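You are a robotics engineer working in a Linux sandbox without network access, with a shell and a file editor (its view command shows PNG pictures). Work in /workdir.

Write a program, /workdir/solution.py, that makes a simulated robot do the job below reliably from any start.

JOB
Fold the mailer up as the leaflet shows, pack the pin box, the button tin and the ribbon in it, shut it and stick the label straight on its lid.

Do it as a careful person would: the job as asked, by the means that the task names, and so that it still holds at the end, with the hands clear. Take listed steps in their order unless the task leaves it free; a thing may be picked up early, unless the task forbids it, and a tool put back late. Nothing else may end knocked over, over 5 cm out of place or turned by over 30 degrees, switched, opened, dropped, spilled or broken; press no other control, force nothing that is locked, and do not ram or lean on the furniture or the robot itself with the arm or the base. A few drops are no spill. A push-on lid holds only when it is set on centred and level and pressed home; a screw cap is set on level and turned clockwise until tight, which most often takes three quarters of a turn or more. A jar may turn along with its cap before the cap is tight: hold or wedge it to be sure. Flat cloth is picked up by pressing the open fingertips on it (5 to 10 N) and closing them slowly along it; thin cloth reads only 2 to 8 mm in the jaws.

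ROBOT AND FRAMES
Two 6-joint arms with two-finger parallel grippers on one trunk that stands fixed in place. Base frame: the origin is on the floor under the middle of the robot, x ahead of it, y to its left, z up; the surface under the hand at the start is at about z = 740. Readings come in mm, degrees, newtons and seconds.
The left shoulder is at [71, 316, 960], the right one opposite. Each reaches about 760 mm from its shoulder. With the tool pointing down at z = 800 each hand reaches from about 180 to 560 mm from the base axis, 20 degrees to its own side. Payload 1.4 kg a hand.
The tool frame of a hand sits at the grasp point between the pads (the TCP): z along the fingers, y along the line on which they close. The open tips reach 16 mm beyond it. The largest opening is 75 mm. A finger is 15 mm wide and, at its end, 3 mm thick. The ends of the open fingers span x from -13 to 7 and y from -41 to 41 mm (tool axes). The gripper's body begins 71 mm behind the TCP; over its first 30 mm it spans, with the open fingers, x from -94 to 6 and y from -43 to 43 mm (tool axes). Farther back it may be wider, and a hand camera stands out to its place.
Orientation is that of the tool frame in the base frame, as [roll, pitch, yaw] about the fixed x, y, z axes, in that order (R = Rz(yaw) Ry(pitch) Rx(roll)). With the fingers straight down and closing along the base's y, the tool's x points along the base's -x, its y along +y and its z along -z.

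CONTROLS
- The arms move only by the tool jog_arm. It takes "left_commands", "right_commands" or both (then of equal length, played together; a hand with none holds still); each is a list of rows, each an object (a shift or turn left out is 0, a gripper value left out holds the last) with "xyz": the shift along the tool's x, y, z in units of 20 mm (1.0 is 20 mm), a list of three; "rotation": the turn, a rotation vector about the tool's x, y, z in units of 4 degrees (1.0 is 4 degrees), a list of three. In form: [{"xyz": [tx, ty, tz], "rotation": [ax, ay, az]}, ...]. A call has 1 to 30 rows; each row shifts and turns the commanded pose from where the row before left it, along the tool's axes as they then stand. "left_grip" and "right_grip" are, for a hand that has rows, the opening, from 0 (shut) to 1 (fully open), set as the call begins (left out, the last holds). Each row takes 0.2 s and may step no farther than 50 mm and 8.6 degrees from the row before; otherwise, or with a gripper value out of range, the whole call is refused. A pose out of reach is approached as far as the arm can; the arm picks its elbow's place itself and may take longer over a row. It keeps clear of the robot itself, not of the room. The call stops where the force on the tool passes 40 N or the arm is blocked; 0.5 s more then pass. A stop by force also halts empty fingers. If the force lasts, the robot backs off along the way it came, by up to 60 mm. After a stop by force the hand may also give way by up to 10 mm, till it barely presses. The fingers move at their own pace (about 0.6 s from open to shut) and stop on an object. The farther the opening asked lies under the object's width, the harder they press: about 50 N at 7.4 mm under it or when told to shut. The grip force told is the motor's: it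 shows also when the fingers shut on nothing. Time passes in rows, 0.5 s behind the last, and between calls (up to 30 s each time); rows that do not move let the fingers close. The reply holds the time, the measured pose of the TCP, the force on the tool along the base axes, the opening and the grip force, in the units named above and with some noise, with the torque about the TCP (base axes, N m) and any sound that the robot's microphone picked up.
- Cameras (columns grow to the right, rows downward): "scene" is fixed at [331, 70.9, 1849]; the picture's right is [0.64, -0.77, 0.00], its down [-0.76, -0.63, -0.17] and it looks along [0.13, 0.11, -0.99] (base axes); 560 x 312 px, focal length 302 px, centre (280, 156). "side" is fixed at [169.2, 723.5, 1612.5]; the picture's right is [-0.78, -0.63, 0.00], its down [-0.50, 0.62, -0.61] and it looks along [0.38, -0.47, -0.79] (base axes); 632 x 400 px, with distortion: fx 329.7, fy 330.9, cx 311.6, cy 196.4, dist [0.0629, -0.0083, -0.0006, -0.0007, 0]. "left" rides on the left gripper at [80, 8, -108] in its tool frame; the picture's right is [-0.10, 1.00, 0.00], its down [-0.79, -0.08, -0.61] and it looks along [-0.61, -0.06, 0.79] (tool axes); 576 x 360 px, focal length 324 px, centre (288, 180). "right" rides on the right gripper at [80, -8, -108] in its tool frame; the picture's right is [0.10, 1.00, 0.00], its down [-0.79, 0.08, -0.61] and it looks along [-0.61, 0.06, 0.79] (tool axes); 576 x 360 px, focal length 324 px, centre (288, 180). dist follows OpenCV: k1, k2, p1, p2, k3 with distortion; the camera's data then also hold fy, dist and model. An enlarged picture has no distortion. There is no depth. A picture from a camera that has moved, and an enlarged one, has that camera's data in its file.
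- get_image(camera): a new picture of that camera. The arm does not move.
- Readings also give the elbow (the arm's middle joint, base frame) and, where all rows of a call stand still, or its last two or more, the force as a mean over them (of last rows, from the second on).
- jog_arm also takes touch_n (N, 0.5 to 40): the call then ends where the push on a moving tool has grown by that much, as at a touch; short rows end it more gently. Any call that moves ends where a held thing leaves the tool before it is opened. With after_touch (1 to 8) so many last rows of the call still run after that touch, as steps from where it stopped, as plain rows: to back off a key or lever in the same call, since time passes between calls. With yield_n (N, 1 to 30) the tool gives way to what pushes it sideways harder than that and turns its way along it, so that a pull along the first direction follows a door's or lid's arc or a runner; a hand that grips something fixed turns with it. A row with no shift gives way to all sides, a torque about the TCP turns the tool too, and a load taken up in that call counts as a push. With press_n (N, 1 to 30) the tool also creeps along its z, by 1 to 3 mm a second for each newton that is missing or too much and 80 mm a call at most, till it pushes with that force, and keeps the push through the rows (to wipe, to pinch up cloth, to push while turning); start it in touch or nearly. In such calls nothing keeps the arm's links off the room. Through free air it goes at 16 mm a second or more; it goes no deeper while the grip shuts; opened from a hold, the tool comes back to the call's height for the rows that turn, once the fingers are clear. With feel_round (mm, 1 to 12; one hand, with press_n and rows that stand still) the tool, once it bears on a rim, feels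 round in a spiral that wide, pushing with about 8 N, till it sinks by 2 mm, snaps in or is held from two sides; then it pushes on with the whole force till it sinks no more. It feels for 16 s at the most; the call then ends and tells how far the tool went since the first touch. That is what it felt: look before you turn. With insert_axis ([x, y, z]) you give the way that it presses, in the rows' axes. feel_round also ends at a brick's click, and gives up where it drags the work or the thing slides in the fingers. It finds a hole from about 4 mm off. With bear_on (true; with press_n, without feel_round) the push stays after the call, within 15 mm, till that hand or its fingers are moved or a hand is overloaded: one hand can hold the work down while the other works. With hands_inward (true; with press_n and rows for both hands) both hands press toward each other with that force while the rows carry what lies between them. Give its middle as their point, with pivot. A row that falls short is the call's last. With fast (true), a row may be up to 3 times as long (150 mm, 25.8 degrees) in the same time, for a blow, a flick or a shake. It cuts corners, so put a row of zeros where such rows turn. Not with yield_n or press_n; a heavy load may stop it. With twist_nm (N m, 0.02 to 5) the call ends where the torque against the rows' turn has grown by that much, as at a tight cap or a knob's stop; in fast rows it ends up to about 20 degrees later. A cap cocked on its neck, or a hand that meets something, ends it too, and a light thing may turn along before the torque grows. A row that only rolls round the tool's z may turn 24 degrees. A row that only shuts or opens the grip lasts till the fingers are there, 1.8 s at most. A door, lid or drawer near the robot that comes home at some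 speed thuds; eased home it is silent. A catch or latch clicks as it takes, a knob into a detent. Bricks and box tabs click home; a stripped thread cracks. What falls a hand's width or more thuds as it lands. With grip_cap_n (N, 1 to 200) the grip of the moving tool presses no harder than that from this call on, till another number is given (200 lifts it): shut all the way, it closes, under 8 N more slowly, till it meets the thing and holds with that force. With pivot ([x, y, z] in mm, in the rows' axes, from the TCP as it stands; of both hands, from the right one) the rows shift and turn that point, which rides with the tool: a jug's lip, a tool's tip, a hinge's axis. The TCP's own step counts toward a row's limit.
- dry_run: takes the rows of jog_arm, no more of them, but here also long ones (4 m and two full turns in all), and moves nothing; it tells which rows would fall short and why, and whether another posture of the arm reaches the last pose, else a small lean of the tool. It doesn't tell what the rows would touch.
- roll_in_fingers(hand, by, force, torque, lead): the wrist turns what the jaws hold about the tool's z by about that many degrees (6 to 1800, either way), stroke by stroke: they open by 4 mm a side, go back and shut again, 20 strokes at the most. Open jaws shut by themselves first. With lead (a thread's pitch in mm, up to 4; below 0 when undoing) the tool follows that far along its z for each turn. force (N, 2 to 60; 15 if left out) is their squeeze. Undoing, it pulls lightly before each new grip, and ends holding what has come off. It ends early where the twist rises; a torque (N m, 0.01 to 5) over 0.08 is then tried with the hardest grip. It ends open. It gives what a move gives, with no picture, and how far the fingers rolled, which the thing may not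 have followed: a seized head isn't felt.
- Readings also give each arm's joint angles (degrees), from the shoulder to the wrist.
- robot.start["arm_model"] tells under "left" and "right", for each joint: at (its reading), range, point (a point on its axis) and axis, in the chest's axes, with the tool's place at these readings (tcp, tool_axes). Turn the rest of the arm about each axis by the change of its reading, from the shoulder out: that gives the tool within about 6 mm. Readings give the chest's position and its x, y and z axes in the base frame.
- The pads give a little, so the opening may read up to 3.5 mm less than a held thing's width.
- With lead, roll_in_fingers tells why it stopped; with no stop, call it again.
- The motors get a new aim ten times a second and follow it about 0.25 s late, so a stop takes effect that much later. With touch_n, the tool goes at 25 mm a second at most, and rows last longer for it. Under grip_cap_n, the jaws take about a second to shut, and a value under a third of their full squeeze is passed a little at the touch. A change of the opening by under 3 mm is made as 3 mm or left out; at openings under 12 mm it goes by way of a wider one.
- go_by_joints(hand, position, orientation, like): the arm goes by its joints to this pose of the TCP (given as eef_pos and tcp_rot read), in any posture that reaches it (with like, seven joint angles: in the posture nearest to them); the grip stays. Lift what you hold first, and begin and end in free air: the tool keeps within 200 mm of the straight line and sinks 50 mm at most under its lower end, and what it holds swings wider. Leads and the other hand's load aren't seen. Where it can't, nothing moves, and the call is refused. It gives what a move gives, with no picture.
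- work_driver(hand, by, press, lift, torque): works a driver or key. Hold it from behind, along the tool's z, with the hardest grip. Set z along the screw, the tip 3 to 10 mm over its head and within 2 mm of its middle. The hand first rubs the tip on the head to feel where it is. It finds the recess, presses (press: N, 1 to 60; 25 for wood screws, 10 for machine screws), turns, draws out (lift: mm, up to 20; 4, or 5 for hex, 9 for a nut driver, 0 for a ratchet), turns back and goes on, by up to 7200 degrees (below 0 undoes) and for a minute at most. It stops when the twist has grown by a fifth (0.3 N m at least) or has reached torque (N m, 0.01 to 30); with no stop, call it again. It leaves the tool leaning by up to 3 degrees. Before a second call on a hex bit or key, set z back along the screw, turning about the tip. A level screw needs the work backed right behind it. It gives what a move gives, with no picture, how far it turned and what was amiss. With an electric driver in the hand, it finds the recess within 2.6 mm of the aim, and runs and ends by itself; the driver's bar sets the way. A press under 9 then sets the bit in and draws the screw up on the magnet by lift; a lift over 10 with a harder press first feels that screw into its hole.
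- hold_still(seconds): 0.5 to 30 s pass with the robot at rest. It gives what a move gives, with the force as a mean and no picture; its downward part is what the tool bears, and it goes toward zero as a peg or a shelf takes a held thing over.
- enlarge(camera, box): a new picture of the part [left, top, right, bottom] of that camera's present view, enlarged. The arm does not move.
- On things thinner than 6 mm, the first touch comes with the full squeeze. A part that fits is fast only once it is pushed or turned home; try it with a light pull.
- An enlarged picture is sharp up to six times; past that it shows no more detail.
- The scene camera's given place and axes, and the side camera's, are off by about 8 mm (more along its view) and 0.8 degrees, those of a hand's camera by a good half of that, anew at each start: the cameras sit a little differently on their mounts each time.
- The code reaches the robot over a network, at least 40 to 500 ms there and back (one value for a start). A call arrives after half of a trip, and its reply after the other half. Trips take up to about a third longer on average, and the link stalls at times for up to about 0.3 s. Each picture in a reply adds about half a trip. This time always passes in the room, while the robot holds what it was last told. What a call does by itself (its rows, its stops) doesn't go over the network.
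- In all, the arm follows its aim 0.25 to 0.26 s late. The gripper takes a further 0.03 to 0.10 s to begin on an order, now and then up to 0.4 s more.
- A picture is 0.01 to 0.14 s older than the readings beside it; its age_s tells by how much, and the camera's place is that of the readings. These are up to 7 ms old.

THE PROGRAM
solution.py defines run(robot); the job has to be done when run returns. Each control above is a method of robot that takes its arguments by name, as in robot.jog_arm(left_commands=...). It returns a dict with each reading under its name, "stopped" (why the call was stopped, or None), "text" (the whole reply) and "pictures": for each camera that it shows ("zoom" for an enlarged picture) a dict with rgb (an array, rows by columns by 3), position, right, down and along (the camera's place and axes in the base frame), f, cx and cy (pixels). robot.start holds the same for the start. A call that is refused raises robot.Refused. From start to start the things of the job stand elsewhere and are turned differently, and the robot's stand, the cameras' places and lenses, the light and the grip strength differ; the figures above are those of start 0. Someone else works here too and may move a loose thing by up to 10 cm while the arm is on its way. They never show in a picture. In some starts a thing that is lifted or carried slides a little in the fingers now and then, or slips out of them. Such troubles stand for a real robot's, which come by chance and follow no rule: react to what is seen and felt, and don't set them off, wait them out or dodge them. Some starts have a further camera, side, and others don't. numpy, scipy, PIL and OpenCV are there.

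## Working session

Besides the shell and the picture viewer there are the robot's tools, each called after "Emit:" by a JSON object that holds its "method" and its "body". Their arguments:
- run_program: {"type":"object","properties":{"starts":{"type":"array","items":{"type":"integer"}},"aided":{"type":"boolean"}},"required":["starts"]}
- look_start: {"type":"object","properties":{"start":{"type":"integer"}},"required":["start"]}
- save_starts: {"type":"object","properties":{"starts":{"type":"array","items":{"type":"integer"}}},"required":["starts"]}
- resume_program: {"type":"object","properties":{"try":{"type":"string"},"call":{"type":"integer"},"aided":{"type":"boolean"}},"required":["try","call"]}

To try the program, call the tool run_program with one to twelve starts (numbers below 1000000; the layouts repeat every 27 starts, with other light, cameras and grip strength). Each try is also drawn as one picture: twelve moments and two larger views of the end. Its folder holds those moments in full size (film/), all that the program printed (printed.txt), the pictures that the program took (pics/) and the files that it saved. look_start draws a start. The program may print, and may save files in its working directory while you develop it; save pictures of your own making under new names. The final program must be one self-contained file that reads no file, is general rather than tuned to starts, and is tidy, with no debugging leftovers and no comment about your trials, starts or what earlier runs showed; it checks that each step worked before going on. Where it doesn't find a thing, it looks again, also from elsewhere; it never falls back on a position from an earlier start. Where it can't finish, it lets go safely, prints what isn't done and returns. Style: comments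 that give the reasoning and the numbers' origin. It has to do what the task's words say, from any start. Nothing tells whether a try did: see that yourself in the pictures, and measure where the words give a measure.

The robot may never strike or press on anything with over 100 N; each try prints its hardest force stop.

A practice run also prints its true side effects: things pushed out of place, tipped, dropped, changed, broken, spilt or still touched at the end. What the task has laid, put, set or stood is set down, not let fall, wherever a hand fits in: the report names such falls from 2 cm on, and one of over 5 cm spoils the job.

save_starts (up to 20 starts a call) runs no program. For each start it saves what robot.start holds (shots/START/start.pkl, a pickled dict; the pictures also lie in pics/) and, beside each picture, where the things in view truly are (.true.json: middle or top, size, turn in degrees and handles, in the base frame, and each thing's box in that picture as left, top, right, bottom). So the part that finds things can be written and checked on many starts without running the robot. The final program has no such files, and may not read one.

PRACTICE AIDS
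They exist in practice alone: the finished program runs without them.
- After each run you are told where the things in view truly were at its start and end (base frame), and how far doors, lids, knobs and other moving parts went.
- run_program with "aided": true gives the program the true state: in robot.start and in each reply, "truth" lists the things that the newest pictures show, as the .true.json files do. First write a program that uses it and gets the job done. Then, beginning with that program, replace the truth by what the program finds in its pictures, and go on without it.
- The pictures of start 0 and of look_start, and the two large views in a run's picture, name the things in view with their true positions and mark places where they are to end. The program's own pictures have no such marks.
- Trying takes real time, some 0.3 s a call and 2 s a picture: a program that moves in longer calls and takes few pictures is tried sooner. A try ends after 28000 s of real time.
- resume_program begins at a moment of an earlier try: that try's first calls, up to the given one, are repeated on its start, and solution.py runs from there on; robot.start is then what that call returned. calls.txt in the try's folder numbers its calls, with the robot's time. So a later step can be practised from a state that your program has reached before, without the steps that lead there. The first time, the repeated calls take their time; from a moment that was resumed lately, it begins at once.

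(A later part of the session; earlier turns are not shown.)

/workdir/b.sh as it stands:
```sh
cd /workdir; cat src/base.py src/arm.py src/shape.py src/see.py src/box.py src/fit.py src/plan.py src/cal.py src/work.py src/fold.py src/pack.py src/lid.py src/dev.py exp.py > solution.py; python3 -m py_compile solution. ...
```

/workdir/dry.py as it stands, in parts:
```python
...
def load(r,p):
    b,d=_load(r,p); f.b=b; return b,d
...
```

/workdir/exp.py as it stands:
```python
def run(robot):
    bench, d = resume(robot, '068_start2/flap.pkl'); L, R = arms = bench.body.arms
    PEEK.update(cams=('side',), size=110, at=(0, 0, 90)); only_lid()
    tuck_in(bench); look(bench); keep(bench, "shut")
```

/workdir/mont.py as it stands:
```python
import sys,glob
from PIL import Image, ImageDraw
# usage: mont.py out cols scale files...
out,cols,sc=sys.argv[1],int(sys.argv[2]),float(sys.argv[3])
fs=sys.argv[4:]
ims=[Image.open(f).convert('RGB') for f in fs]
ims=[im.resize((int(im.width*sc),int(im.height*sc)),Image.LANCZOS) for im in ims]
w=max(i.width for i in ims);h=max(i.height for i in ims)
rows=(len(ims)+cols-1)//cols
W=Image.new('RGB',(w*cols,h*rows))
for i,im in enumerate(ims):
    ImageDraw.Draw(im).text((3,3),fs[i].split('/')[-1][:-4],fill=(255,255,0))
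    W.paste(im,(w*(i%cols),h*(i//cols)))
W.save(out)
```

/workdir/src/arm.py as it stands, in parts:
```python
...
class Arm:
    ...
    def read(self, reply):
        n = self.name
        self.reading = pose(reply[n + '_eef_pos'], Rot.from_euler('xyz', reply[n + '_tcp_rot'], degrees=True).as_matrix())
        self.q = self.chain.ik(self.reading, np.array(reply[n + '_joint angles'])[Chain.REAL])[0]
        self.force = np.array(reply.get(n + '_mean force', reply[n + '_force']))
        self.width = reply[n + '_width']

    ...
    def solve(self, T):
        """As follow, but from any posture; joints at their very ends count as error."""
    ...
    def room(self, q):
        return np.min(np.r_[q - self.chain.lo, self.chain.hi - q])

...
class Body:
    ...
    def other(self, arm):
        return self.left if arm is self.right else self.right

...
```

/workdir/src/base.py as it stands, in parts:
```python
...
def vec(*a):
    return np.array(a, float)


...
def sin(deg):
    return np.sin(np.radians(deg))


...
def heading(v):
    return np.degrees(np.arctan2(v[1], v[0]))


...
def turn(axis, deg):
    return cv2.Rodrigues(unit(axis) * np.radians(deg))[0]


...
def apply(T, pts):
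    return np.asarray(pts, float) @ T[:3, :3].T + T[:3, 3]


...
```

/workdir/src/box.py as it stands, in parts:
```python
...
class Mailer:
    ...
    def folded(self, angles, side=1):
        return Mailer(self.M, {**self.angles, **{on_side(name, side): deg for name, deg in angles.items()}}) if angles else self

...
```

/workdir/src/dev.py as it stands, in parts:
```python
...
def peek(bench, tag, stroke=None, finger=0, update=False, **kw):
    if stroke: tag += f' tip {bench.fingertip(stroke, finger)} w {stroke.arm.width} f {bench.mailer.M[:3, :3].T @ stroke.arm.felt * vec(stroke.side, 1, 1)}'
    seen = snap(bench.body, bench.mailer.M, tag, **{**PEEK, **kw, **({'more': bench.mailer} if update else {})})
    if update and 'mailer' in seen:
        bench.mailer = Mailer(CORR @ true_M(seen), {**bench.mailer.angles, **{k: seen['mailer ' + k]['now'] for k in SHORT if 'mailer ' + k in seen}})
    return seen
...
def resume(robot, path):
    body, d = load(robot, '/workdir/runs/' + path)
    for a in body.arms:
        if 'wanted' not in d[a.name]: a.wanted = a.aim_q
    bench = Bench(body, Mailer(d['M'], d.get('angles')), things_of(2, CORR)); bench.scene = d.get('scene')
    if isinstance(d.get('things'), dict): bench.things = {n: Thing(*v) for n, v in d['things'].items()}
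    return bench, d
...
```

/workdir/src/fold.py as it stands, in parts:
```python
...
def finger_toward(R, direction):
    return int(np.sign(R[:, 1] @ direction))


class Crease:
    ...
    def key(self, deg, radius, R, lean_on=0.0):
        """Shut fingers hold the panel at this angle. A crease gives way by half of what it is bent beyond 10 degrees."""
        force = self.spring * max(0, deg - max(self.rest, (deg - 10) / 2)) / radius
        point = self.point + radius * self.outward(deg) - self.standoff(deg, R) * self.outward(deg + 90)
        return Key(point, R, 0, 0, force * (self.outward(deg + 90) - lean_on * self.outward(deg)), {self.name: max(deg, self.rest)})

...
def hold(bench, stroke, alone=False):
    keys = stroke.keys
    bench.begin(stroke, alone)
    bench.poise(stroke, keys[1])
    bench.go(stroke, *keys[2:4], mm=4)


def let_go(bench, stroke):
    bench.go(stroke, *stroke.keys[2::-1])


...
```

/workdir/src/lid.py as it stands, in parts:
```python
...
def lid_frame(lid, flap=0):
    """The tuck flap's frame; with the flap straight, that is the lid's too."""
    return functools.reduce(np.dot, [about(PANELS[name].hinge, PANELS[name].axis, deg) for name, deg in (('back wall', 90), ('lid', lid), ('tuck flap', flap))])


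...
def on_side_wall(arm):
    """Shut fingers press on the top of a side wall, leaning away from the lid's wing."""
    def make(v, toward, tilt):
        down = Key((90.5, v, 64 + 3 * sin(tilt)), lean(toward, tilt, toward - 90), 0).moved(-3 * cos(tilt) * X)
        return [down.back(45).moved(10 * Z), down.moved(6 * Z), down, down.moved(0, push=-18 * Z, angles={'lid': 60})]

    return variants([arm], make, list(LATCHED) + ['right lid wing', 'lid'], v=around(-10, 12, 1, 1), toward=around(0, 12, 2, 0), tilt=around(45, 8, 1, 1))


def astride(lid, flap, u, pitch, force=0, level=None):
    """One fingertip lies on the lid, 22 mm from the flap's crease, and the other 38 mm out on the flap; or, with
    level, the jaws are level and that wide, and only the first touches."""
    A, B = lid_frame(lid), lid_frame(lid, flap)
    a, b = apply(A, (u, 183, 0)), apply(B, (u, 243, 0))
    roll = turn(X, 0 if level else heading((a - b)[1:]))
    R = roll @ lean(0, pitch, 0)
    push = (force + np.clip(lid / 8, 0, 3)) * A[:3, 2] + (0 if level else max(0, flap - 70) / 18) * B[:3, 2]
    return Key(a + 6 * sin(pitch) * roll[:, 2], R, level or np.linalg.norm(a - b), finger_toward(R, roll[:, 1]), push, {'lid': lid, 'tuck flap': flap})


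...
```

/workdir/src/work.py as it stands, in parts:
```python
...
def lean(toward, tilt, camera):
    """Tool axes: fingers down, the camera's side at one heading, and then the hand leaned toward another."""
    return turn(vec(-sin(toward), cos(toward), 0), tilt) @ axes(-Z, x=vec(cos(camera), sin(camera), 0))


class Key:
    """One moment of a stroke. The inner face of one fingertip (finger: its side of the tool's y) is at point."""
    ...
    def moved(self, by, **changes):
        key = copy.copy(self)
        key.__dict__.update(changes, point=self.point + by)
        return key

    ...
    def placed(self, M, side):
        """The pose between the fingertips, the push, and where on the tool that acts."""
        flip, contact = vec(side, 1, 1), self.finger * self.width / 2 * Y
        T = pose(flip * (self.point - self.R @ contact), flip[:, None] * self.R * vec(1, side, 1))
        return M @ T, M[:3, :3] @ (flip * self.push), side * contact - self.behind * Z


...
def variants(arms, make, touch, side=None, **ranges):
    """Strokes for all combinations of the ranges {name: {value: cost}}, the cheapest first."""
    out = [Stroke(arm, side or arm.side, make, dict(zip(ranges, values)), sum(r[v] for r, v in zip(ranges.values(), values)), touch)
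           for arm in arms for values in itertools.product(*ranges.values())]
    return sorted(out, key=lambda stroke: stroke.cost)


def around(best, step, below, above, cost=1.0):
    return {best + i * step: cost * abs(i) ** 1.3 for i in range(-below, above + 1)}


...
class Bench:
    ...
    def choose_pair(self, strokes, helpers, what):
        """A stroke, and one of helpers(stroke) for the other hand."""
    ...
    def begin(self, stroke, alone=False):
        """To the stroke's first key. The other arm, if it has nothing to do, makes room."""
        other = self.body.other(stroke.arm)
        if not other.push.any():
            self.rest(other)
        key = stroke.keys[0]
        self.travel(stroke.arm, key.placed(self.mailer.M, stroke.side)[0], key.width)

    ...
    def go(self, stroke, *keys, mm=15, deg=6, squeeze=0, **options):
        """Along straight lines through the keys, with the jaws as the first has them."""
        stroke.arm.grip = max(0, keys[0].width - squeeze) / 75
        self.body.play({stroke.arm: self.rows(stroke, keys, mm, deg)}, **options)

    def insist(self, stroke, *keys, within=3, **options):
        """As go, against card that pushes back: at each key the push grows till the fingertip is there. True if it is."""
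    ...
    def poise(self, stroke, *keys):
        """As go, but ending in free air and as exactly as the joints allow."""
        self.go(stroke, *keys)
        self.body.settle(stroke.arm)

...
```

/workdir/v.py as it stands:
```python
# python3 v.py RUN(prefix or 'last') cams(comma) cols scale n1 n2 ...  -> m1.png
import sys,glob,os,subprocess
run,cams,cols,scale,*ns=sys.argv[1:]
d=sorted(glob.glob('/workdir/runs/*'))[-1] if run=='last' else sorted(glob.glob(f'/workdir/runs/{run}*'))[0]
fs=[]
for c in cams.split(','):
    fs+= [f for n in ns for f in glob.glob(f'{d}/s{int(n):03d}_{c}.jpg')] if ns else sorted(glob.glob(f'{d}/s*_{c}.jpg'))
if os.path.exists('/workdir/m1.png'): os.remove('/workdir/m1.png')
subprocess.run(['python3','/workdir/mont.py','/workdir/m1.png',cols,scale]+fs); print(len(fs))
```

View /workdir/m1.png

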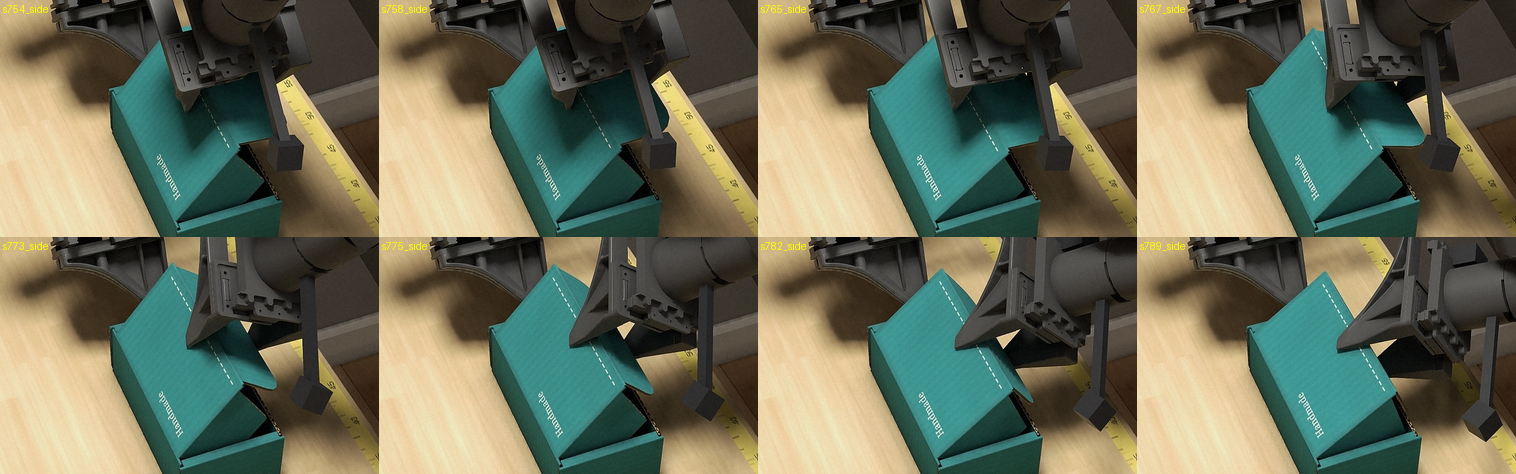

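```bash
cd /workdir
python3 - <<'E'
import re
s=open('src/lid.py').read()
i=s.index('def astride')
s=s[:i]+'''def astride(lid, flap, u, pitch, out=35):
    """One fingertip lies on the lid, 22 mm from the flap's crease, and the other that far out on the flap."""
    A, B = lid_frame(lid), lid_frame(lid, flap)
    a, b = apply(A, (u, 183, 0)), apply(B, (u, 205 + out, 0))
    roll = turn(X, max(-28, heading((a - b)[1:])))
    R = roll @ lean(0, pitch, 0)
    push = np.clip(lid / 20, 0, 2) * A[:3, 2] + max(0, flap - 70) / 20 * B[:3, 2]
    return Key(b + 6 * sin(pitch) * roll[:, 2], R, np.linalg.norm(a - b), finger_toward(R, -roll[:, 1]), push, {'lid': lid, 'tuck flap': flap})


def on_lid(lid, u, pitch, force):
    """The jaws are level, and the rear fingertip presses on the lid."""
    F, R = lid_frame(lid), lean(0, pitch, 0)
    return Key(apply(F, (u, 183, 0)) + 6 * sin(pitch) * Z, R, 40, finger_toward(R, Y), force * F[:3, 2], {'lid': lid, 'tuck flap': 180 - lid})


def tuck_in(bench):
    """One finger brings the lid down while the other bends the flap in. The flap clears the front wall only when it is
    bent to 107 degrees, and reaches that wall with the lid at 57."""
    lid, flap = bench.mailer.angles['lid'], bench.mailer.angles['tuck flap']

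    def make(**how):
        above = astride(lid, flap, out=28, **how).moved(8 * Z, push=0 * Z, width=56)
        keys = [above.moved(50 * Z), above, astride(8, 82, out=32, **how).moved(0, width=54)]
        keys += [astride(*step, **how) for step in ((20, 88), (32, 90), (44, 92), (45, 102), (46, 112), (47, 122), (55, 122), (63, 122))]
        keys += [on_lid(deg, force=force, **how) for deg, force in ((70, 3), (80, 4), (90, 5), (90, 14))]
        return keys + [keys[-1].moved(z * Z, push=0 * Z) for z in (0, 45)]

    stroke, holder = bench.choose_pair(variants(bench.body.arms, make, ['tuck flap', 'front wall', 'lid'], u=around(0, 20, 0, 2), pitch=around(30, 8, 2, 2)),
                                       lambda stroke: on_side_wall(bench.body.other(stroke.arm)), 'shut the lid')
    keys = stroke.keys
    hold(bench, holder); peek(bench, 'holder', holder)
    bench.begin(stroke)
    bench.poise(stroke, keys[1])
    bench.go(stroke, keys[2], mm=8); peek(bench, f'{keys[2].point}', stroke, keys[2].finger)
    for part in [[key] for key in keys[11:]] if bench.insist(stroke, *keys[3:11], grip_cap_n=10) else [[keys[0]]]:
        bench.go(stroke, *part, mm=8); key = part[-1]; peek(bench, f'{key.point} {key.push}', stroke, key.finger)
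    bench.mailer = bench.mailer.folded({'lid': 90, 'tuck flap': 90})
    let_go(bench, holder)
'''
s=s.replace("Key((90.5, v, 64","Key((92, v, 64").replace("v=around(-10, 12, 1, 1), toward","v=around(-20, 12, 1, 1), toward")
open('src/lid.py','w').write(s)
E
sed -i "s/cams=('side',)/cams=('side','right')/" exp.py; sh b.sh; timeout 300 python3 dry.py | tail -30; cat src/fold.py
```

```text
  * FAILED shut the lid left {'u': 0, 'pitch': 30} {'reach': -136}
  * FAILED shut the lid right {'u': 0, 'pitch': 30} {'reach': -154}
  * FAILED shut the lid left {'u': 0, 'pitch': 22} {'reach': -185}
  * FAILED shut the lid left {'u': 0, 'pitch': 38} {'reach': -86}


# ---------------------------------------------------------------------------------------------- folding

SIDE_PANELS = ['right outer wall', 'right wall top', 'right inner wall']
FARTHEST = 155          # a crease ends at 150 degrees, and a wall has to be bent that far to stay upright
SPRING = 0.025          # N mm with which a crease pushes back, per mm of its length and degree past where it rests


def way(deg):
    return vec(cos(deg), sin(deg), 0)


def finger_toward(R, direction):
    return int(np.sign(R[:, 1] @ direction))


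class Crease:
    """A panel's crease in a stroke's frame, at the place `along` it (u or v of the flat blank).

    A finger that comes from the side reaches `depth` mm past the panel's side edge."""

    def __init__(self, mailer, name, side, along, depth=0):
        panel, flip = PANELS[on_side(name, side)], vec(side, 1, 1)
        F = inv(mailer.M) @ mailer.frames[panel.parent]
        self.name, self.rest, self.spring, self.depth = name, mailer.angles[on_side(name, side)], SPRING * panel.length, depth
        self.point = flip * apply(F, panel.hinge + flip * np.abs(panel.axis) * along)
        self.flat, self.up = flip * (F[:3, :3] @ panel.out), flip * F[:3, 2]

    def outward(self, deg):
        return cos(deg) * self.flat + sin(deg) * self.up

    def standoff(self, deg, R):
        """From the middle of the card to between the tips of shut fingers that touch it."""
        x, y, z = self.outward(deg + 90) @ R
        return CARD / 2 + max(max(6 * x, np.interp(back, FINGER_BACK, FINGER_HEEL) * x) + np.interp(back, FINGER_BACK, FINGER_THICK) * abs(y) - back * z
                              for back in (0, self.depth))

    def key(self, deg, radius, R, lean_on=0.0):
        """Shut fingers hold the panel at this angle. A crease gives way by half of what it is bent beyond 10 degrees."""
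        force = self.spring * max(0, deg - max(self.rest, (deg - 10) / 2)) / radius
        point = self.point + radius * self.outward(deg) - self.standoff(deg, R) * self.outward(deg + 90)
        return Key(point, R, 0, 0, force * (self.outward(deg + 90) - lean_on * self.outward(deg)), {self.name: max(deg, self.rest)})

    def polar(self, point, R):
        """Angle of the panel and radius that fingertips at point stand for."""
        a, b = (point - self.point) @ self.flat, (point - self.point) @ self.up
        deg, radius = wrap(heading((a, b)) - 90) + 90, np.hypot(a, b)
        return deg + np.degrees(self.standoff(deg + 8, R) / radius), radius


def holding(u, v, toward, tilt, roll=0, width=0, force=20, during=({},)):
    """The fingertips press on the card, while the creases pass through the angles of during."""
    R = lean(toward, tilt, toward + roll)
    down = Key((u, v, CARD + 6 * abs(R[2, 0]) + 3 * abs(R[2, 1])), R, width)
    keys = [down.back(45).moved(10 * Z), down.moved(8 * Z), down]
    return keys + [down.moved(0, push=-force * Z, angles=angles) for angles in during] + [keys[0].moved(0, angles=during[-1])]


def hold(bench, stroke, alone=False):
    keys = stroke.keys
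    bench.begin(stroke, alone)
    bench.poise(stroke, keys[1])
    bench.go(stroke, *keys[2:4], mm=4)


def let_go(bench, stroke):
    bench.go(stroke, *stroke.keys[2::-1])


def slide(bench, goal):
    """Press on an outer wall and take the blank along: the pads grip card twice as well as the table does."""
    D = inv(bench.mailer.M) @ goal

    def make(toward, tilt, u):
        keys = holding(u, -8, toward, tilt, width=56, force=10)[:4]
        start = pose(keys[3].point, keys[3].R)
        way_there = (D @ start - start)[:3, 3]
        drag = keys[3].push + 4.5 * way_there / max(np.linalg.norm(way_there), 10)
        carried = [Key(T[:3, 3], T[:3, :3], 56, push=drag) for T in (between(start, D @ start, t) for t in (0, 0.5, 1))]
        return keys + carried + [Key(apply(D, key.point), D[:3, :3] @ key.R, 56, push=key.push) for key in keys[::-1]]

    headings = {base + off: abs(off) / 10 for base in (0, 180) for off in (0, -20, 20, -40, 40)}
    stroke = bench.choose(variants(bench.body.arms, make, (), side=1, toward=headings, tilt=around(0, 15, 1, 2), u={124: 0, -124: 0}), 'slide the blank')
    hold(bench, stroke, alone=True)
    keys, arm = stroke.keys, stroke.arm
    pressed = arm.now; peek(bench, 'pressed', stroke)
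    bench.go(stroke, *keys[4:7], mm=12, deg=5); peek(bench, f'slid {keys[6].point}', stroke)
    bench.go(stroke, *keys[7:9]); peek(bench, f'eased', stroke)
    bench.go(stroke, *keys[9:])
    bench.mailer = Mailer(goal, bench.mailer.angles)


def crack(bench, side, name, edge, v):
    """Lift the edge (at u = edge) of a small flat panel off the table, where nothing can get under it.

    One fingertip presses on the card behind the crease and the other stands on the table at the edge. The jaws close,
    but not so far that the first could slide over the crease, and the hand tips about it. A third of that stays."""
    length = edge - PANELS[name].at
    span = min(length + 10, 64)

    def make(deg, tilt):
        R = turn(Y, 3) @ lean(-90, tilt, -90)
        pivot, inner = vec(edge - span, v, CARD + 6 * sin(abs(tilt))), finger_toward(R, -X)
        down = Key(pivot - 7 * X, R, span + 11, inner)
        tipped = [Key(pivot - 2 * X, turn(Y, -a) @ R, span, inner, -20 * Z, {name: a}) for a in np.linspace(0, deg, 4)]
        return [down.moved(45 * Z), down.moved(5 * Z), down.moved(0, push=-3 * Z)] + tipped + [tipped[-1].back(25).moved(25 * Z, width=75)]

    stroke = bench.choose(variants(bench.body.arms, make, [name], side, deg=around(60 if length < 50 else 50, 7, 4, 0, 2), tilt=around(0, 8, 1, 3, 1.5)), 'lift the ' + on_side(name, side))
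    _, near, down, *tipped, away = stroke.keys
    bench.begin(stroke)
    bench.poise(stroke, near)
    bench.go(stroke, down, mm=2)
    bench.go(stroke, *[tipped[0].moved(0, push=down.push)] * 2, grip_cap_n=13)
    bench.go(stroke, tipped[0])
    bench.go(stroke, tipped[0], *tipped, deg=12, mm=40, squeeze=span - length + 5, fast=True)
    peek(bench, 'tipped', stroke, down.finger)
    bench.go(stroke, tipped[-1].moved(0, width=75, push=0 * Z), away, grip_cap_n=200)
    bench.mailer = bench.mailer.folded({name: stays(stroke.how['deg'])}, side)


def floor_holders(bench, arm, v, during):
    return variants([arm], lambda **how: holding(during=during, force=16, **how), (), v=around(v, 12, 1, 1), u=around(60, 20, 1, 1),
                    toward=around(-10, 15, 2, 1), tilt=around(34, 8, 2, 1), roll=around(0, 30, 2, 0, 0.3))


def by_ear(name, deg, ear_deg, slant, camera):
    """The jaws hold a wall's ear, coming from slant degrees above the ear's own direction."""
    f, ear = PANELS[name].out[1], 'right ' + name.replace('wall', 'ear')
    angles = {name: deg, ear: ear_deg}
    F = about(PANELS[name].hinge, PANELS[name].axis, deg) @ about(PANELS[ear].hinge, PANELS[ear].axis, ear_deg)
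    return Key(apply(F, (110, f * 85, CARD / 2)), F[:3, :3] @ axes(-way(f * slant), camera * f * way(f * slant - 90)), CARD,
               push=-np.interp(deg, [100, 130, 155], [4, 7, 11]) * Z, angles=angles)


def stays(deg):
    """What stays of a fold that was held for some seconds."""
    return 0.63 * (deg - 10)


def wall_stroke(bench, name, arm, slant, camera, goal=FARTHEST):
    """How far one grip can take a wall. The ear's crease is a free joint on the way: bend it as the arm needs."""
    touch = [name, 'right ' + name.replace('wall', 'ear')]
    rest, ear_rest = (bench.mailer.angles[on_side(part, arm.side)] for part in touch)

    def opened(deg, ear_deg, ear_lies):
        key = by_ear(name, deg, ear_deg, slant, camera).moved(0, width=44, push=0 * Z)
        key.point[2] = max(key.point[2], 4 + 22 * abs(key.R[2, 1]))
        return [key.moved(42 * turn(PANELS[name].axis, deg) @ vec(cos(ear_lies), 0, sin(ear_lies))), key]

    def fits(*keys):
        return bench.examine(Stroke(arm, arm.side, lambda: keys, {}, 0, touch), 3) >= 3

    for cost, deg, ear_deg in sorted((late / 5 + abs(bent) / 15, rest + late, ear_rest + bent) for late in (0, 6, 12) for bent in (0, 12, -12, 24, -24)):
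        if fits(by_ear(name, deg, ear_deg, slant, camera), *opened(deg, ear_deg, ear_rest)):
            break
    else:
        return None
    path = [(deg, ear_deg)]
    for deg in np.linspace(deg, goal, int((goal - deg) / 9) + 2)[1:]:
        # Past upright the ear's lower edge meets the flat side wall unless the ear is bent back.
        most = np.interp(deg, [85, 100, 126, FARTHEST], [65, 14, -2, -48])
        wish = min(most - 4, np.interp(deg, [90, FARTHEST], [ear_rest, -52]))
        steps = sorted(path[-1][1] + vec(0, 7, -7, 14, -14, -20), key=lambda ear_deg: abs(ear_deg - wish))
        ear_deg = next((e for e in steps if -70 < e < most and fits(by_ear(name, deg, e, slant, camera))), None)
        if ear_deg is None:
            break
        path.append((deg, ear_deg))
    home = [step for step in path if step[0] > stays(path[-1][0]) - 3][::-1]
    keys = opened(*path[0], ear_rest) + [by_ear(name, *step, slant, camera) for step in path + home] + opened(*home[-1], home[-1][1])[::-1]
    stroke = Stroke(arm, arm.side, lambda: keys, {}, cost + (goal - path[-1][0]) / 4, touch)
    stroke.info = slant, camera, np.array(path).T.round()
    return stroke if stays(path[-1][0]) > min(rest + 6, 88) else None


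def turn_wall(bench, name, goal):
    """The jaws take the wall by an ear and turn it about its crease, which needs no second hand."""
    raised = [arm for arm in bench.body.arms if bench.mailer.angles[name] + bench.mailer.angles[f'{arm.name} {name.replace("wall", "ear")}'] > 8]
    strokes = [wall_stroke(bench, name, arm, slant, camera, goal) for arm in raised for slant in range(0, 66, 8) for camera in (1, -1)]
    stroke = bench.choose(sorted(filter(None, strokes), key=lambda stroke: stroke.cost), 'fold the ' + name)
    keys = stroke.keys
    top = int(np.argmax([key.angles[name] for key in keys]))
    bench.begin(stroke, alone=True)
    bench.poise(stroke, keys[1])
    bench.go(stroke, *[keys[2].moved(0, push=-1 * Z)] * 3, squeeze=CARD); peek(bench, 'shut', stroke)
    bench.go(stroke, *keys[2:top + 1], squeeze=CARD)
    bench.body.wait(7); peek(bench, 'held', stroke)
    bench.go(stroke, *keys[top:-2], squeeze=CARD)
    bench.go(stroke, keys[-2], *keys[-2:])
    bench.mailer = bench.mailer.folded({**keys[-1].angles, name: stays(keys[top].angles[name])}, stroke.side)


def by_front_wall(bench, arm, during=({},)):
    """The jaws take the front wall from above, stand it upright and press the mailer down by it."""
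    wall, rest = PANELS['front wall'], bench.mailer.angles['front wall']

    def make(u, tilt):
        def at(deg, width, force=0, angles=None):
            point = apply(about(wall.hinge, wall.axis, deg), (u, -88, CARD / 2))
            return Key(point, turn(wall.axis, deg - 90) @ lean(0, tilt, 0), width, push=-force * Z, angles={'front wall': deg, **(angles or {})})
        return [at(rest, 36).back(55), at(rest, 36), at(rest, CARD)] + [at(90, CARD, 9, angles) for angles in during]

    return variants([arm], make, ['front wall'], u=around(55, 10, 3, 1), tilt=around(42, 8, 4, 0, 2))


def take_hold(bench, stroke):
    above, around_it, shut, upright = stroke.keys[:4]
    bench.begin(stroke)
    bench.poise(stroke, around_it)
    bench.go(stroke, *[shut] * 3, squeeze=CARD)
    bench.go(stroke, upright, squeeze=CARD)
    bench.mailer, bench.holder = bench.mailer.folded(upright.angles, stroke.side), stroke
    bench.follow_holder()


def release(bench):
    stroke, bench.holder = bench.holder, None
    above, around_it, shut = stroke.keys[:3]
    bench.go(stroke, shut, squeeze=CARD)
    bench.go(stroke, around_it, around_it, above)
    bench.mailer = bench.mailer.folded(above.angles, stroke.side)


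def carry(bench, goal):
    """Slide the mailer over the table by the wall that is held."""
    stroke = bench.holder
    upright = stroke.keys[3]
    bench.go(stroke, upright.moved(0, push=-Z), squeeze=CARD)
    bench.mailer = Mailer(goal, bench.mailer.angles)
    bench.go(stroke, upright.moved(0, push=-Z), squeeze=CARD)
    bench.go(stroke, upright, squeeze=CARD)
    bench.follow_holder()


def fold_ear(bench, arm, name, most=140):
    """Shut fingers sweep an ear in. They keep low and bear down on it, as the least outward force would unfold its wall."""
    f = PANELS[PANELS[name].parent].out[1]
    crease = Crease(bench.mailer, name, arm.side, f * 59)

    def make(toward, tilt):
        R = lean(toward, tilt, toward - 90)
        behind = crease.key(crease.rest, 36, R).moved(-14 * crease.outward(crease.rest + 90))
        sweep = [crease.key(deg, 37, R, lean_on=-np.interp(deg, [90, 125], [0, 0.4])) for deg in np.linspace(crease.rest, most, 7)]
        sweep = [key.moved(0, push=0.85 * key.push - 0.45 * np.linalg.norm(key.push) * Z) for key in sweep]
        home = [crease.key(deg, radius, R).moved(0, push=0 * Z, angles={name: max(deg, 85)}) for deg, radius in ((most - 20, 37), (90, 38), (60, 43))]
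        return [behind.moved(40 * X + 20 * Z), behind] + sweep + home + [home[-1].back(50)]

    stroke = bench.choose(variants([arm], make, [name], toward=around(-20 if f > 0 else -5, 8, 2, 1), tilt=around(56, 6, 2, 0)), 'fold the ' + name)
    keys = stroke.keys
    bench.begin(stroke)
    bench.poise(stroke, keys[1])
    bench.go(stroke, *keys[2:9], mm=10)
    bench.body.wait(5); peek(bench, f'{keys[8].point} {keys[8].push}', stroke)
    bench.go(stroke, *keys[9:], mm=10)
    bench.mailer = bench.mailer.folded({name: 85}, arm.side)


def raise_side(bench, arm):
    """Shut fingers lift the inner wall's edge, slide on to the outer wall and push that upright."""
    names = SIDE_PANELS
    crease = Crease(bench.mailer, names[0], arm.side, 0)

    def make(toward, tilt, roll):
        R = lean(toward, tilt, toward + roll)
        keys = [Key((u, 0, z), R, 0) for u, z in ((255, 45), (235, 5), (198, 5), (188, 30), (155, 40))]
        keys += [crease.key(deg, 42, R) for deg in (65, 80, 90)]
        return keys + [Key((u, 0, z), R, 0, angles={names[0]: 50}) for u, z in ((150, 45), (190, 90))]

    stroke = bench.choose(variants([arm], make, names, toward=around(0, 15, 2, 2), tilt=around(55, 6, 2, 0), roll=around(-90, 30, 0, 2)), 'raise the ' + names[0])
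    keys = stroke.keys
    bench.begin(stroke)
    bench.poise(stroke, keys[1])
    bench.go(stroke, *keys[2:8], mm=10)
    bench.body.wait(4); peek(bench, f'{keys[7].point}', stroke)
    bench.go(stroke, *keys[8:])
    bench.mailer = bench.mailer.folded({names[0]: 50}, arm.side)


def straddle(outer, top, inner, height, radius, force, pitch, v):
    """One fingertip on the outer wall at this height, the other on the inner wall at this radius."""
    angles = dict(zip(SIDE_PANELS, (outer, top, inner)))
    frames = Mailer(np.eye(4), angles).frames
    a, b = (apply(frames[name], vec(PANELS[name].at + r, 0, 0)) for name, r in ((SIDE_PANELS[0], height), (SIDE_PANELS[2], radius)))
    R = turn(Y, heading((a[0] - b[0], b[2] - a[2]))) @ lean(-90, pitch, -90)
    return Key((a + b) / 2 + v * Y, R, np.linalg.norm(a - b), angles=angles, push=-force * Z)


LATCHED = dict(zip(SIDE_PANELS + ['right front ear', 'right back ear', 'front wall', 'back wall'], (90, 80, 100, 90, 90, 90, 90)))


def roll_side(bench, arm):
    """One fingertip backs the outer wall while the other takes the inner wall over and down.

    That leaves the tab above its slot, as the narrow wall top bends less than the inner wall. So the palm presses on
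    the wall top, and the hand twists till the inner fingertip has the tab home; shut jaws would hold it back."""
    def pressing(twist, force, lift=0, width=15):
        T = about(vec(89.5, 0, 65), Y, -twist) @ pose(vec(89.5, 25, 12 + lift), lean(-90, 44, -90))
        return Key(T[:3, 3], T[:3, :3], width, push=-force * Z, angles=LATCHED).moved(0, behind=PALM)

    def make(pitch, v):
        keys = [straddle(*step, pitch, v) for step in (
            (80, 10, 40, 48, 40, 0), (83, 30, 60, 48, 40, 2), (85, 45, 75, 46, 40, 2), (86, 55, 90, 33, 40, 3), (88, 65, 100, 22, 42, 3))]
        return [keys[0].moved(by * X, angles={}) for by in (110, 60)] + keys + [pressing(7, 16), pressing(0, 0, 10, 40), pressing(0, 0, 70, 40)]

    stroke = bench.choose(variants([arm], make, list(LATCHED)[:5], pitch=around(42, 6, 4, 0), v=around(15, 8, 3, 0)), 'roll the side')
    *rolling, _, opened, away = stroke.keys
    bench.begin(stroke)
    for key in rolling[2:]:
        bench.go(stroke, key, mm=8)
    bench.body.heard = ''
    for force in (15, 18, 20):
        bench.go(stroke, *[pressing(0, 0, 8)] * 3)
        bench.go(stroke, pressing(-3, 4), *[pressing(-3, 10)] * 3, *[pressing(0, force)] * 5, mm=3)
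        for twist in (6, 12, 16, 16, 8, 18):
            bench.go(stroke, *[pressing(twist, force)] * 4, deg=2)
            if 'click' in bench.body.heard:
                break
        heard = bench.body.heard; peek(bench, f'{twist} {force}', stroke)
        bench.go(stroke, pressing(4, 0), pressing(0, 0, 4))
        if 'click' in heard:
            break
    bench.go(stroke, opened, opened, away)
    bench.mailer = bench.mailer.folded(LATCHED, arm.side)Traceback (most recent call last):
  File "/workdir/dry.py", line 37, in <module>
    if 1: run(f)
          ~~~^^^
  File "solution.py", line 1885, in run
  File "solution.py", line 1752, in tuck_in
  File "solution.py", line 1104, in choose_pair
Trouble: the hands have no room to shut the lid
```

```bash
cd /workdir && cat ex.py lib.py dry.py | head -90; cat > t1.py <<'E'
from lib import *
import pickle
d=pickle.load(open('runs/068_start2/flap.pkl','rb'))
class R: start=d['start']; Refused=Exception
bench,d=resume(R,'068_start2/flap.pkl')
L=bench.body.left
print(L.chain.lo,L.chain.hi)
for p in ((0,55,215),(0,55,170),(0,10,140),(0,-25,118)):
  for pitch in (22,30,38,46,54):
    out=[]
    for roll in (-28,-20,-12,-4,4):
        k=Key(p,turn(X,roll)@lean(0,pitch,0),50)
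        q,left=L.solve(k.placed(bench.mailer.M,-1)[0]); out.append(f'{2*L.room(q)-3-3*left:5.0f}')
    print(p,pitch,*out,q)
E
python3 t1.py
```

```text
from lib import *
class NoRobot:
    start=pickle.load(open('/workdir/shots/2/start.pkl','rb'))
def mk(x=360,y=0,yaw=-90,**ang):
    inv_={v:k for k,v in SHORT.items()}
    return Bench(Body(NoRobot),Mailer(on_table(x,y,yaw),{inv_[k]:v for k,v in ang.items()}),{})
def explore(bench,arm,make,touch=(),beside=(),n=250,side=None,top=3,**ranges):
    rng=np.random.default_rng(1); lo,hi=np.array(list(ranges.values()),float).T; res=[]
    def ev(x,least):
        s=Stroke(arm,side or arm.side,make,dict(zip(ranges,x)),0,touch); v=bench.examine(s,least)
        if v>=least and beside:
            s.why['arm']=min(a.from_arm(b)-8 for a in s.shapes for b in beside); v=min(v,s.why['arm'])
        return (v if v>=least else v-100),x,s
    res=sorted([ev(rng.uniform(lo,hi),-25) for _ in range(n)],key=lambda r:-r[0])[:top]; out=[]
    for r in res:
        for k in range(n//3):
            c=ev(np.clip(r[1]+rng.normal(size=len(lo))*(hi-lo)*.07,lo,hi),r[0])
            if c[0]>r[0]: r=c
        print(round(r[0]),{k:round(v) for k,v in r[2].how.items()},{k:round(v) for k,v in r[2].why.items() if v<r[0]+6}); out.append(r)
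    return max(out,key=lambda r:r[0])[2]
class Stop(Exception): pass
def perkey(b,s):
    row=[]
    for k in s.keys:
        t=Stroke(s.arm,s.side,lambda:[k],{},0,s.touch); v=b.examine(t,-200); w=min(t.why,key=t.why.get); row.append(f'{v:4.0f}{w[:3]}')
    print(s.arm.name,{k:round(float(v)) for k,v in s.how.items()},' '.join(row))
def spy(b,fn,*a,want={},count=2):
    def cp(strokes,*r,**k):
        for s in strokes:
            if want and all(s.how[k]==v for k,v in want.items()): perkey(b,s)
        for sc,s in b.ranked(strokes,count=count): print(round(sc,1),end=' '); perkey(b,s)
        raise Stop
    b.choose=b.choose_pair=cp
    try: fn(b,*a)
    except Stop: pass
import re
_s=open('/workdir/solution.py').read()
exec(compile(_s,'solution.py','exec'))
import sys,io,contextlib,os
src=open('/workdir/solution.py').read(); exec(compile(src,'solution.py','exec'))
import pickle
os.makedirs('/tmp/dry',exist_ok=True); os.chdir('/tmp/dry')
class Fake:
    Refused=Exception
    def __init__(s): s.start=None; s.b=None; s.T={}
    def rep(s):
        r={'stopped':None,'text':'','time':0}
        for a in s.b.arms:
            T=a.chain.fk(a.aim_q);a.wanted=a.aim_q;n=a.name
            r.update({n+'_eef_pos':T[:3,3],n+'_tcp_rot':Rot.from_matrix(T[:3,:3]).as_euler('xyz',degrees=True),n+'_joint angles':np.insert(a.aim_q,2,0),n+'_force':np.zeros(3),n+'_moment':np.zeros(3),n+'_width':a.grip*75})
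        return r
    def jog_arm(s,**k): return s.rep()
    def hold_still(s,**k): return s.rep()
    def enlarge(s,**k): return {}
    def get_image(s,**k): return {}
f=Fake(); _load=load
_row=Arm.row; worst={}
def row(a,q,*x):
    S=Shape(a,q[:6],a.grip*75); o=f.b.other(a); p,r=S.points()
    for k,v in (('trunk',S.from_trunk()),('arm',S.from_arm(Shape(o,o.aim_q,o.grip*75))),('table',(p[:,2]-r)[np.linalg.norm(p-S.T[:3,3],axis=1)>55].min()-TABLE)):
        if v<4: worst[k]=min(worst.get(k,99),round(v))
    return _row(a,q,*x)
Arm.row=row
def load(r,p):
    b,d=_load(r,p); f.b=b; return b,d
import collections
def snap(*a,**k):
    if worst: print('TIGHT before',a[2],worst,file=sys.stderr); worst.clear()
    return collections.defaultdict(lambda:{'now':0})
import time; t0=time.time()
def keep(*a,**k): pass
def place_scene(b): pass
def zoom(*a): pass
Bench.survey=lambda s,*a,**k: s.rest(*s.body.arms)
if 1: run(f)
else:
    with contextlib.redirect_stdout(io.StringIO()): run(f)
print('dry ok',round(time.time()-t0,1),'s')
[-148.  -88.    2.  -88.    2. -118.] [173. 118. 175.  88. 178. 118.]
(0, 55, 215) 22  -177  -127   -75   -22    28 [ 37.7  43.8  46.   72.6  76.3 -49. ]
(0, 55, 215) 30  -127   -78   -28    23    52 [ 35.2  36.1  60.8  60.7  69.3 -49.8]
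(0, 55, 215) 38   -76   -30    20    49    73 [ 32.6  30.6  72.2  50.2  62.1 -50. ]
(0, 55, 215) 46   -25    21    49    72    93 [ 30.   26.5  81.8  39.9  54.7 -49.5]
(0, 55, 215) 54    29    54    72    80    88 [ 27.5  23.6  90.5  28.9  47.3 -47.8]
(0, 55, 170) 22  -139   -87   -34    22    52 [ 37.7  41.6  60.2  60.7  76.3 -49. ]
(0, 55, 170) 30   -91   -40    15    47    73 [ 35.2  35.7  71.7  50.2  69.3 -49.8]
(0, 55, 170) 38   -42    11    44    69    92 [ 32.6  31.3  81.3  40.3  62.1 -50. ]
(0, 55, 170) 46    12    44    69    91   102 [ 30.   28.2  89.7  30.3  54.7 -49.5]
(0, 55, 170) 54    50    65    72    80    88 [ 27.5  26.1  97.4  19.5  47.3 -47.8]
(0, 10, 140) 22   -54     2    32    57    78 [ 41.5  33.1  81.   47.4  77.4 -45.3]
(0, 10, 140) 30    -4    30    55    77    98 [ 38.9  28.4  90.3  37.7  70.8 -46.2]
(0, 10, 140) 38    29    54    77    97   117 [ 36.2  24.8  98.6  28.   63.8 -46.4]
(0, 10, 140) 46    57    78    87    97   106 [ 33.5  22.3 106.1  17.8  56.6 -45.9]
(0, 10, 140) 54    58    66    74    83    92 [ 30.8  21.  113.    6.7  49.4 -44.2]
(0, -25, 118) 22     7    33    56    76    95 [ 44.8  28.8  93.1  39.   78.5 -42.1]
(0, -25, 118) 30    33    56    77    96   115 [ 42.2  24.4 101.8  29.2  72.1 -42.9]
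(0, -25, 118) 38    57    78    98   112   124 [ 39.5  21.1 109.7  19.2  65.4 -43.2]
(0, -25, 118) 46    71    80    89    99   110 [ 36.7  19.  116.9   8.7  58.5 -42.7]
(0, -25, 118) 54    60    68    77    86    96 [ 33.9  18.3 123.4  -3.   51.4 -41.1]
```

```bash
cd /workdir && python3 - <<'E'
s=open('src/lid.py').read()
s=s.replace("max(-28, heading","max(-8, heading").replace("push=0 * Z, width=56)\n        keys = [above.moved(50 * Z)","push=0 * Z, width=62)\n        keys = [above.moved(vec(0, -25, 50))").replace("moved(0, width=54)]","moved(0, width=62)]")
open('src/lid.py','w').write(s)
E
sh b.sh; timeout 300 python3 dry.py | tail -30
```

```text
  * shut the lid left {'u': 0, 'pitch': 38} {}
  * shut the lid right {'v': -20, 'toward': 0, 'tilt': 45} {}
dry ok 1.0 s
```

Emit:
{"method": "resume_program", "body": {"try": "068_start2", "call": 734, "aided": true}}

```text
start 2: the program ran to its end; ended at 1503 s after 89 calls; force stops 0; side effects: none; picture: runs/072_start2/film.png
truly, at the start (base frame, mm): mailer middle [342.0, -5.0, 741.0], turned -86.0 degrees; pin box middle [394.0, 351.0, 756.0], turned 142.0 degrees; mailer inside top [346.0, -5.0, 743.0], turned -86.0 degrees; button tin middle [448.0, 407.0, 756.0], turned 124.0 degrees; ribbon middle [339.0, 294.0, 756.0], turned 156.0 degrees; label middle [576.0, -270.0, 815.0], turned -113.0 degrees; mailer front wall middle [263.0, -11.0, 741.0], turned to 0.0 degrees (shut 90.0, open 0.0); mailer right front ear middle [273.0, -122.0, 741.0], turned to -0.0 degrees (shut 90.0, open 0.0); mailer right outer wall middle [351.0, -129.0, 741.0], turned to -0.0 degrees (shut 90.0, open 0.0); mailer left front ear middle [256.0, 100.0, 741.0], turned to -0.0 degrees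 (shut 90.0, open 0.0); mailer back wall middle [422.0, 1.0, 741.0], turned to -0.0 degrees (shut 90.0, open 0.0); mailer right wall top middle [354.0, -162.0, 741.0], turned to -0.0 degrees (shut 90.0, open 0.0); mailer left outer wall middle [333.0, 119.0, 741.0], turned to -0.0 degrees (shut 90.0, open 0.0); mailer right back ear middle [428.0, -110.0, 741.0], turned to 0.0 degrees (shut 90.0, open 0.0); mailer right inner wall middle [356.0, -195.0, 741.0], turned to -0.0 degrees (shut 90.0, open 0.0); mailer left wall top middle [330.0, 153.0, 741.0], turned to -0.0 degrees (shut 90.0, open 0.0)
truly, at the end (base frame, mm): mailer middle [390.0, -14.0, 741.0], turned -88.0 degrees; pin box middle [389.0, -69.0, 751.0], turned -178.0 degrees; button tin middle [377.0, 42.0, 751.0], turned -172.0 degrees; label middle [576.0, -270.0, 815.0], turned -113.0 degrees; parts board middle [394.0, 350.0, 744.0], turned 136.0 degrees; mailer right wall top middle [394.0, -104.0, 802.0], turned to 93.5 degrees (shut 90.0, open 0.0); mailer left wall top middle [386.0, 76.0, 803.0], turned to 82.6 degrees (shut 90.0, open 0.0); mailer right outer wall middle [394.0, -108.0, 772.0], turned to 89.6 degrees (shut 90.0, open 0.0); mailer right inner wall middle [394.0, -101.0, 772.0], turned to 85.8 degrees (shut 90.0, open 0.0); mailer left outer wall middle [386.0, 79.0, 772.0], turned to 89.6 degrees (shut 90.0, open 0.0); mailer left lid wing middle [388.0, 68.0, 778.0], turned to 89.2 degrees (shut 90.0, open 0.0)
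truly, parts that move: mailer front wall turns from 90 (shut) to 0 (open) degrees: 0 at the start, 0 to 90 on the way, 89.2 at the end; mailer right front ear turns from 90 (shut) to 0 (open) degrees: -0 at the start, -0 to 89.4 on the way, 89.4 at the end; mailer right outer wall turns from 90 (shut) to 0 (open) degrees: -0 at the start, -0 to 89.7 on the way, 89.6 at the end; mailer left front ear turns from 90 (shut) to 0 (open) degrees: -0 at the start, -0 to -0 on the way, -0 at the end; mailer back wall turns from 90 (shut) to 0 (open) degrees: -0 at the start, -0 to 91.3 on the way, 91.2 at the end; mailer right wall top turns from 90 (shut) to 0 (open) degrees: -0 at the start, -0 to 94.9 on the way, 93.5 at the end; mailer left outer wall turns from 90 (shut) to 0 (open) degrees: -0 at the start, -0 to 89.6 on the way, 89.6 at the end; mailer right back ear turns from 90 (shut) to 0 (open) degrees: 0 at the start, 0 to 0 on the way, 0 at the end
  * shut the lid left {'u': 0, 'pitch': 38} {}
  * shut the lid right {'v': -20, 'toward': 0, 'tilt': 45} {}
[741] holder tip [ 90.5 -17.7  64.6] w 0.0 f [  0.3  -0.2 -17.6]: LID=-8 T=68 rw=92 | M 0.2 0.1 0.3 
[750] [  0.    4.3 161.7] tip [ -2.    6.9 162.1] w 62.0 f [-0.1 -0.5 -1.4]: LID=2 T=89 rw=92 lw=89 | M 0.3 0.1 0.4 
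[753] 0 [  0.  -16.7 146. ] [ 0.  -0.7 -1.2] tip [ -2.2 -15.  146.9] w 43.9 f [-0.3 -0.6 -2.2]: LID=14 T=95 rw=92 lw=89 | M 0.1 0.1 0.3 
[758] 2 [  0.  -31.8 129.5] [-1.6 -1.5 -4.3] tip [ -4.3 -29.8 131.7] w 44.2 f [-0.6 -1.8 -4. ]: LID=27 T=97 rw=92 lw=89 | M 0.1 0.1 0.4 
[766] 5 [  0.  -43.2 110.3] [2.  0.9 0.3] tip [ -0.1 -46.1 109.5] w 42.2 f [2.6 0.4 1.5]: LID=45 T=89 rw=92 lw=89 | M 0.2 0.2 0.3 
[773] 4 [  0.  -39.8 104.6] [-0.7  2.2 -3.9] tip [  0.5 -37.7 106.3] w 39.3 f [-1.1  2.  -4.4]: LID=43 T=106 rw=92 lw=89 | M 0.1 0.1 0.4 
[776] 0 [  0.  -35.7  99.8] [-0.7  2.8 -3.9] tip [  0.6 -35.3  96.9] w 34.3 f [-0.4  2.3 -2.7]: LID=49 T=116 rw=92 lw=89 | M 0.1 0.1 0.4 
[784] 5 [  0.  -30.9  96.1] [ 4.  -2.9  3.7] tip [ -0.2 -31.   93.1] w 32.7 f [ 3.8 -3.3  3.3]: LID=48 T=125 rw=92 lw=89 | M 0.2 0.1 0.4 
[792] 5 [  0.  -34.8  84.7] [ 0.6 -1.1 -1.1] tip [ -1.7 -34.   86.2] w 33.0 f [-1.2  0.8 -4.6]: LID=52 T=126 rw=92 lw=89 | M 0.1 0.2 0.3 
[795] 0 [  0.  -37.1  72.8] [ 0.6 -0.9 -0.9] tip [ -1.3 -38.9  72.7] w 33.0 f [-0.7  1.  -2.3]: LID=61 T=123 rw=92 lw=89 | M 0.0 0.1 0.4 
[798] [  0.  -19.1  92.6] [ 0.  -1.  -2.8] tip [ -0.3 -18.8  88.6] w 39.9 f [ 0.7 -1.4 -1.4]: LID=73 T=103 rw=92 lw=89 | M 0.0 0.1 0.4 
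[801] [  0.  -22.6  80.3] [ 0.  -0.7 -3.9] tip [  0.6 -23.9  74.1] w 39.9 f [ 1.3 -1.2 -1.7]: LID=85 T=94 rw=92 lw=89 | M 0.0 0.1 0.4 
[804] [  0.  -24.   67.7] [ 0. -0. -5.] tip [  0.6 -24.7  66.2] w 39.9 f [-0.   0.  -4.7]: LID=92 T=88 rw=92 lw=89 | M 0.0 0.1 0.4 
[807] [  0.  -24.   67.7] [  0.  -0. -14.] tip [  0.4 -24.3  66.8] w 39.9 f [  0.3  -0.3 -13.6]: LID=92 T=88 rw=92 lw=89 | M 0.0 0.1 0.4 
[810] [  0.  -24.   67.7] [0. 0. 0.] tip [  1.7 -24.5  65.3] w 39.9 f [-0.3  0.1  0.1]: LID=92 T=88 rw=92 lw=89 | M 0.0 0.1 0.4 
[813] [  0.  -24.  112.7] [0. 0. 0.] tip [  0.4 -23.8 109.4] w 39.9 f [ 0.4 -0.2  0.9]: LID=91 T=88 rw=92 lw=89 | M 0.0 0.1 0.4 
<822> at [394. -17.] -88 err 0.4 2.0 0.3 tip 1 | LID=91 T=84(88) rw=93 lw=91
SAVED shut call 823
```

```bash
cd /workdir
python3 v.py 072 side,right 4 0.6 753 784 795 813; ls runs/072_start2/pics | tail -5
```

```text
8
894_zoom.png
895_zoom.json
895_zoom.png
896_zoom.json
896_zoom.png
```

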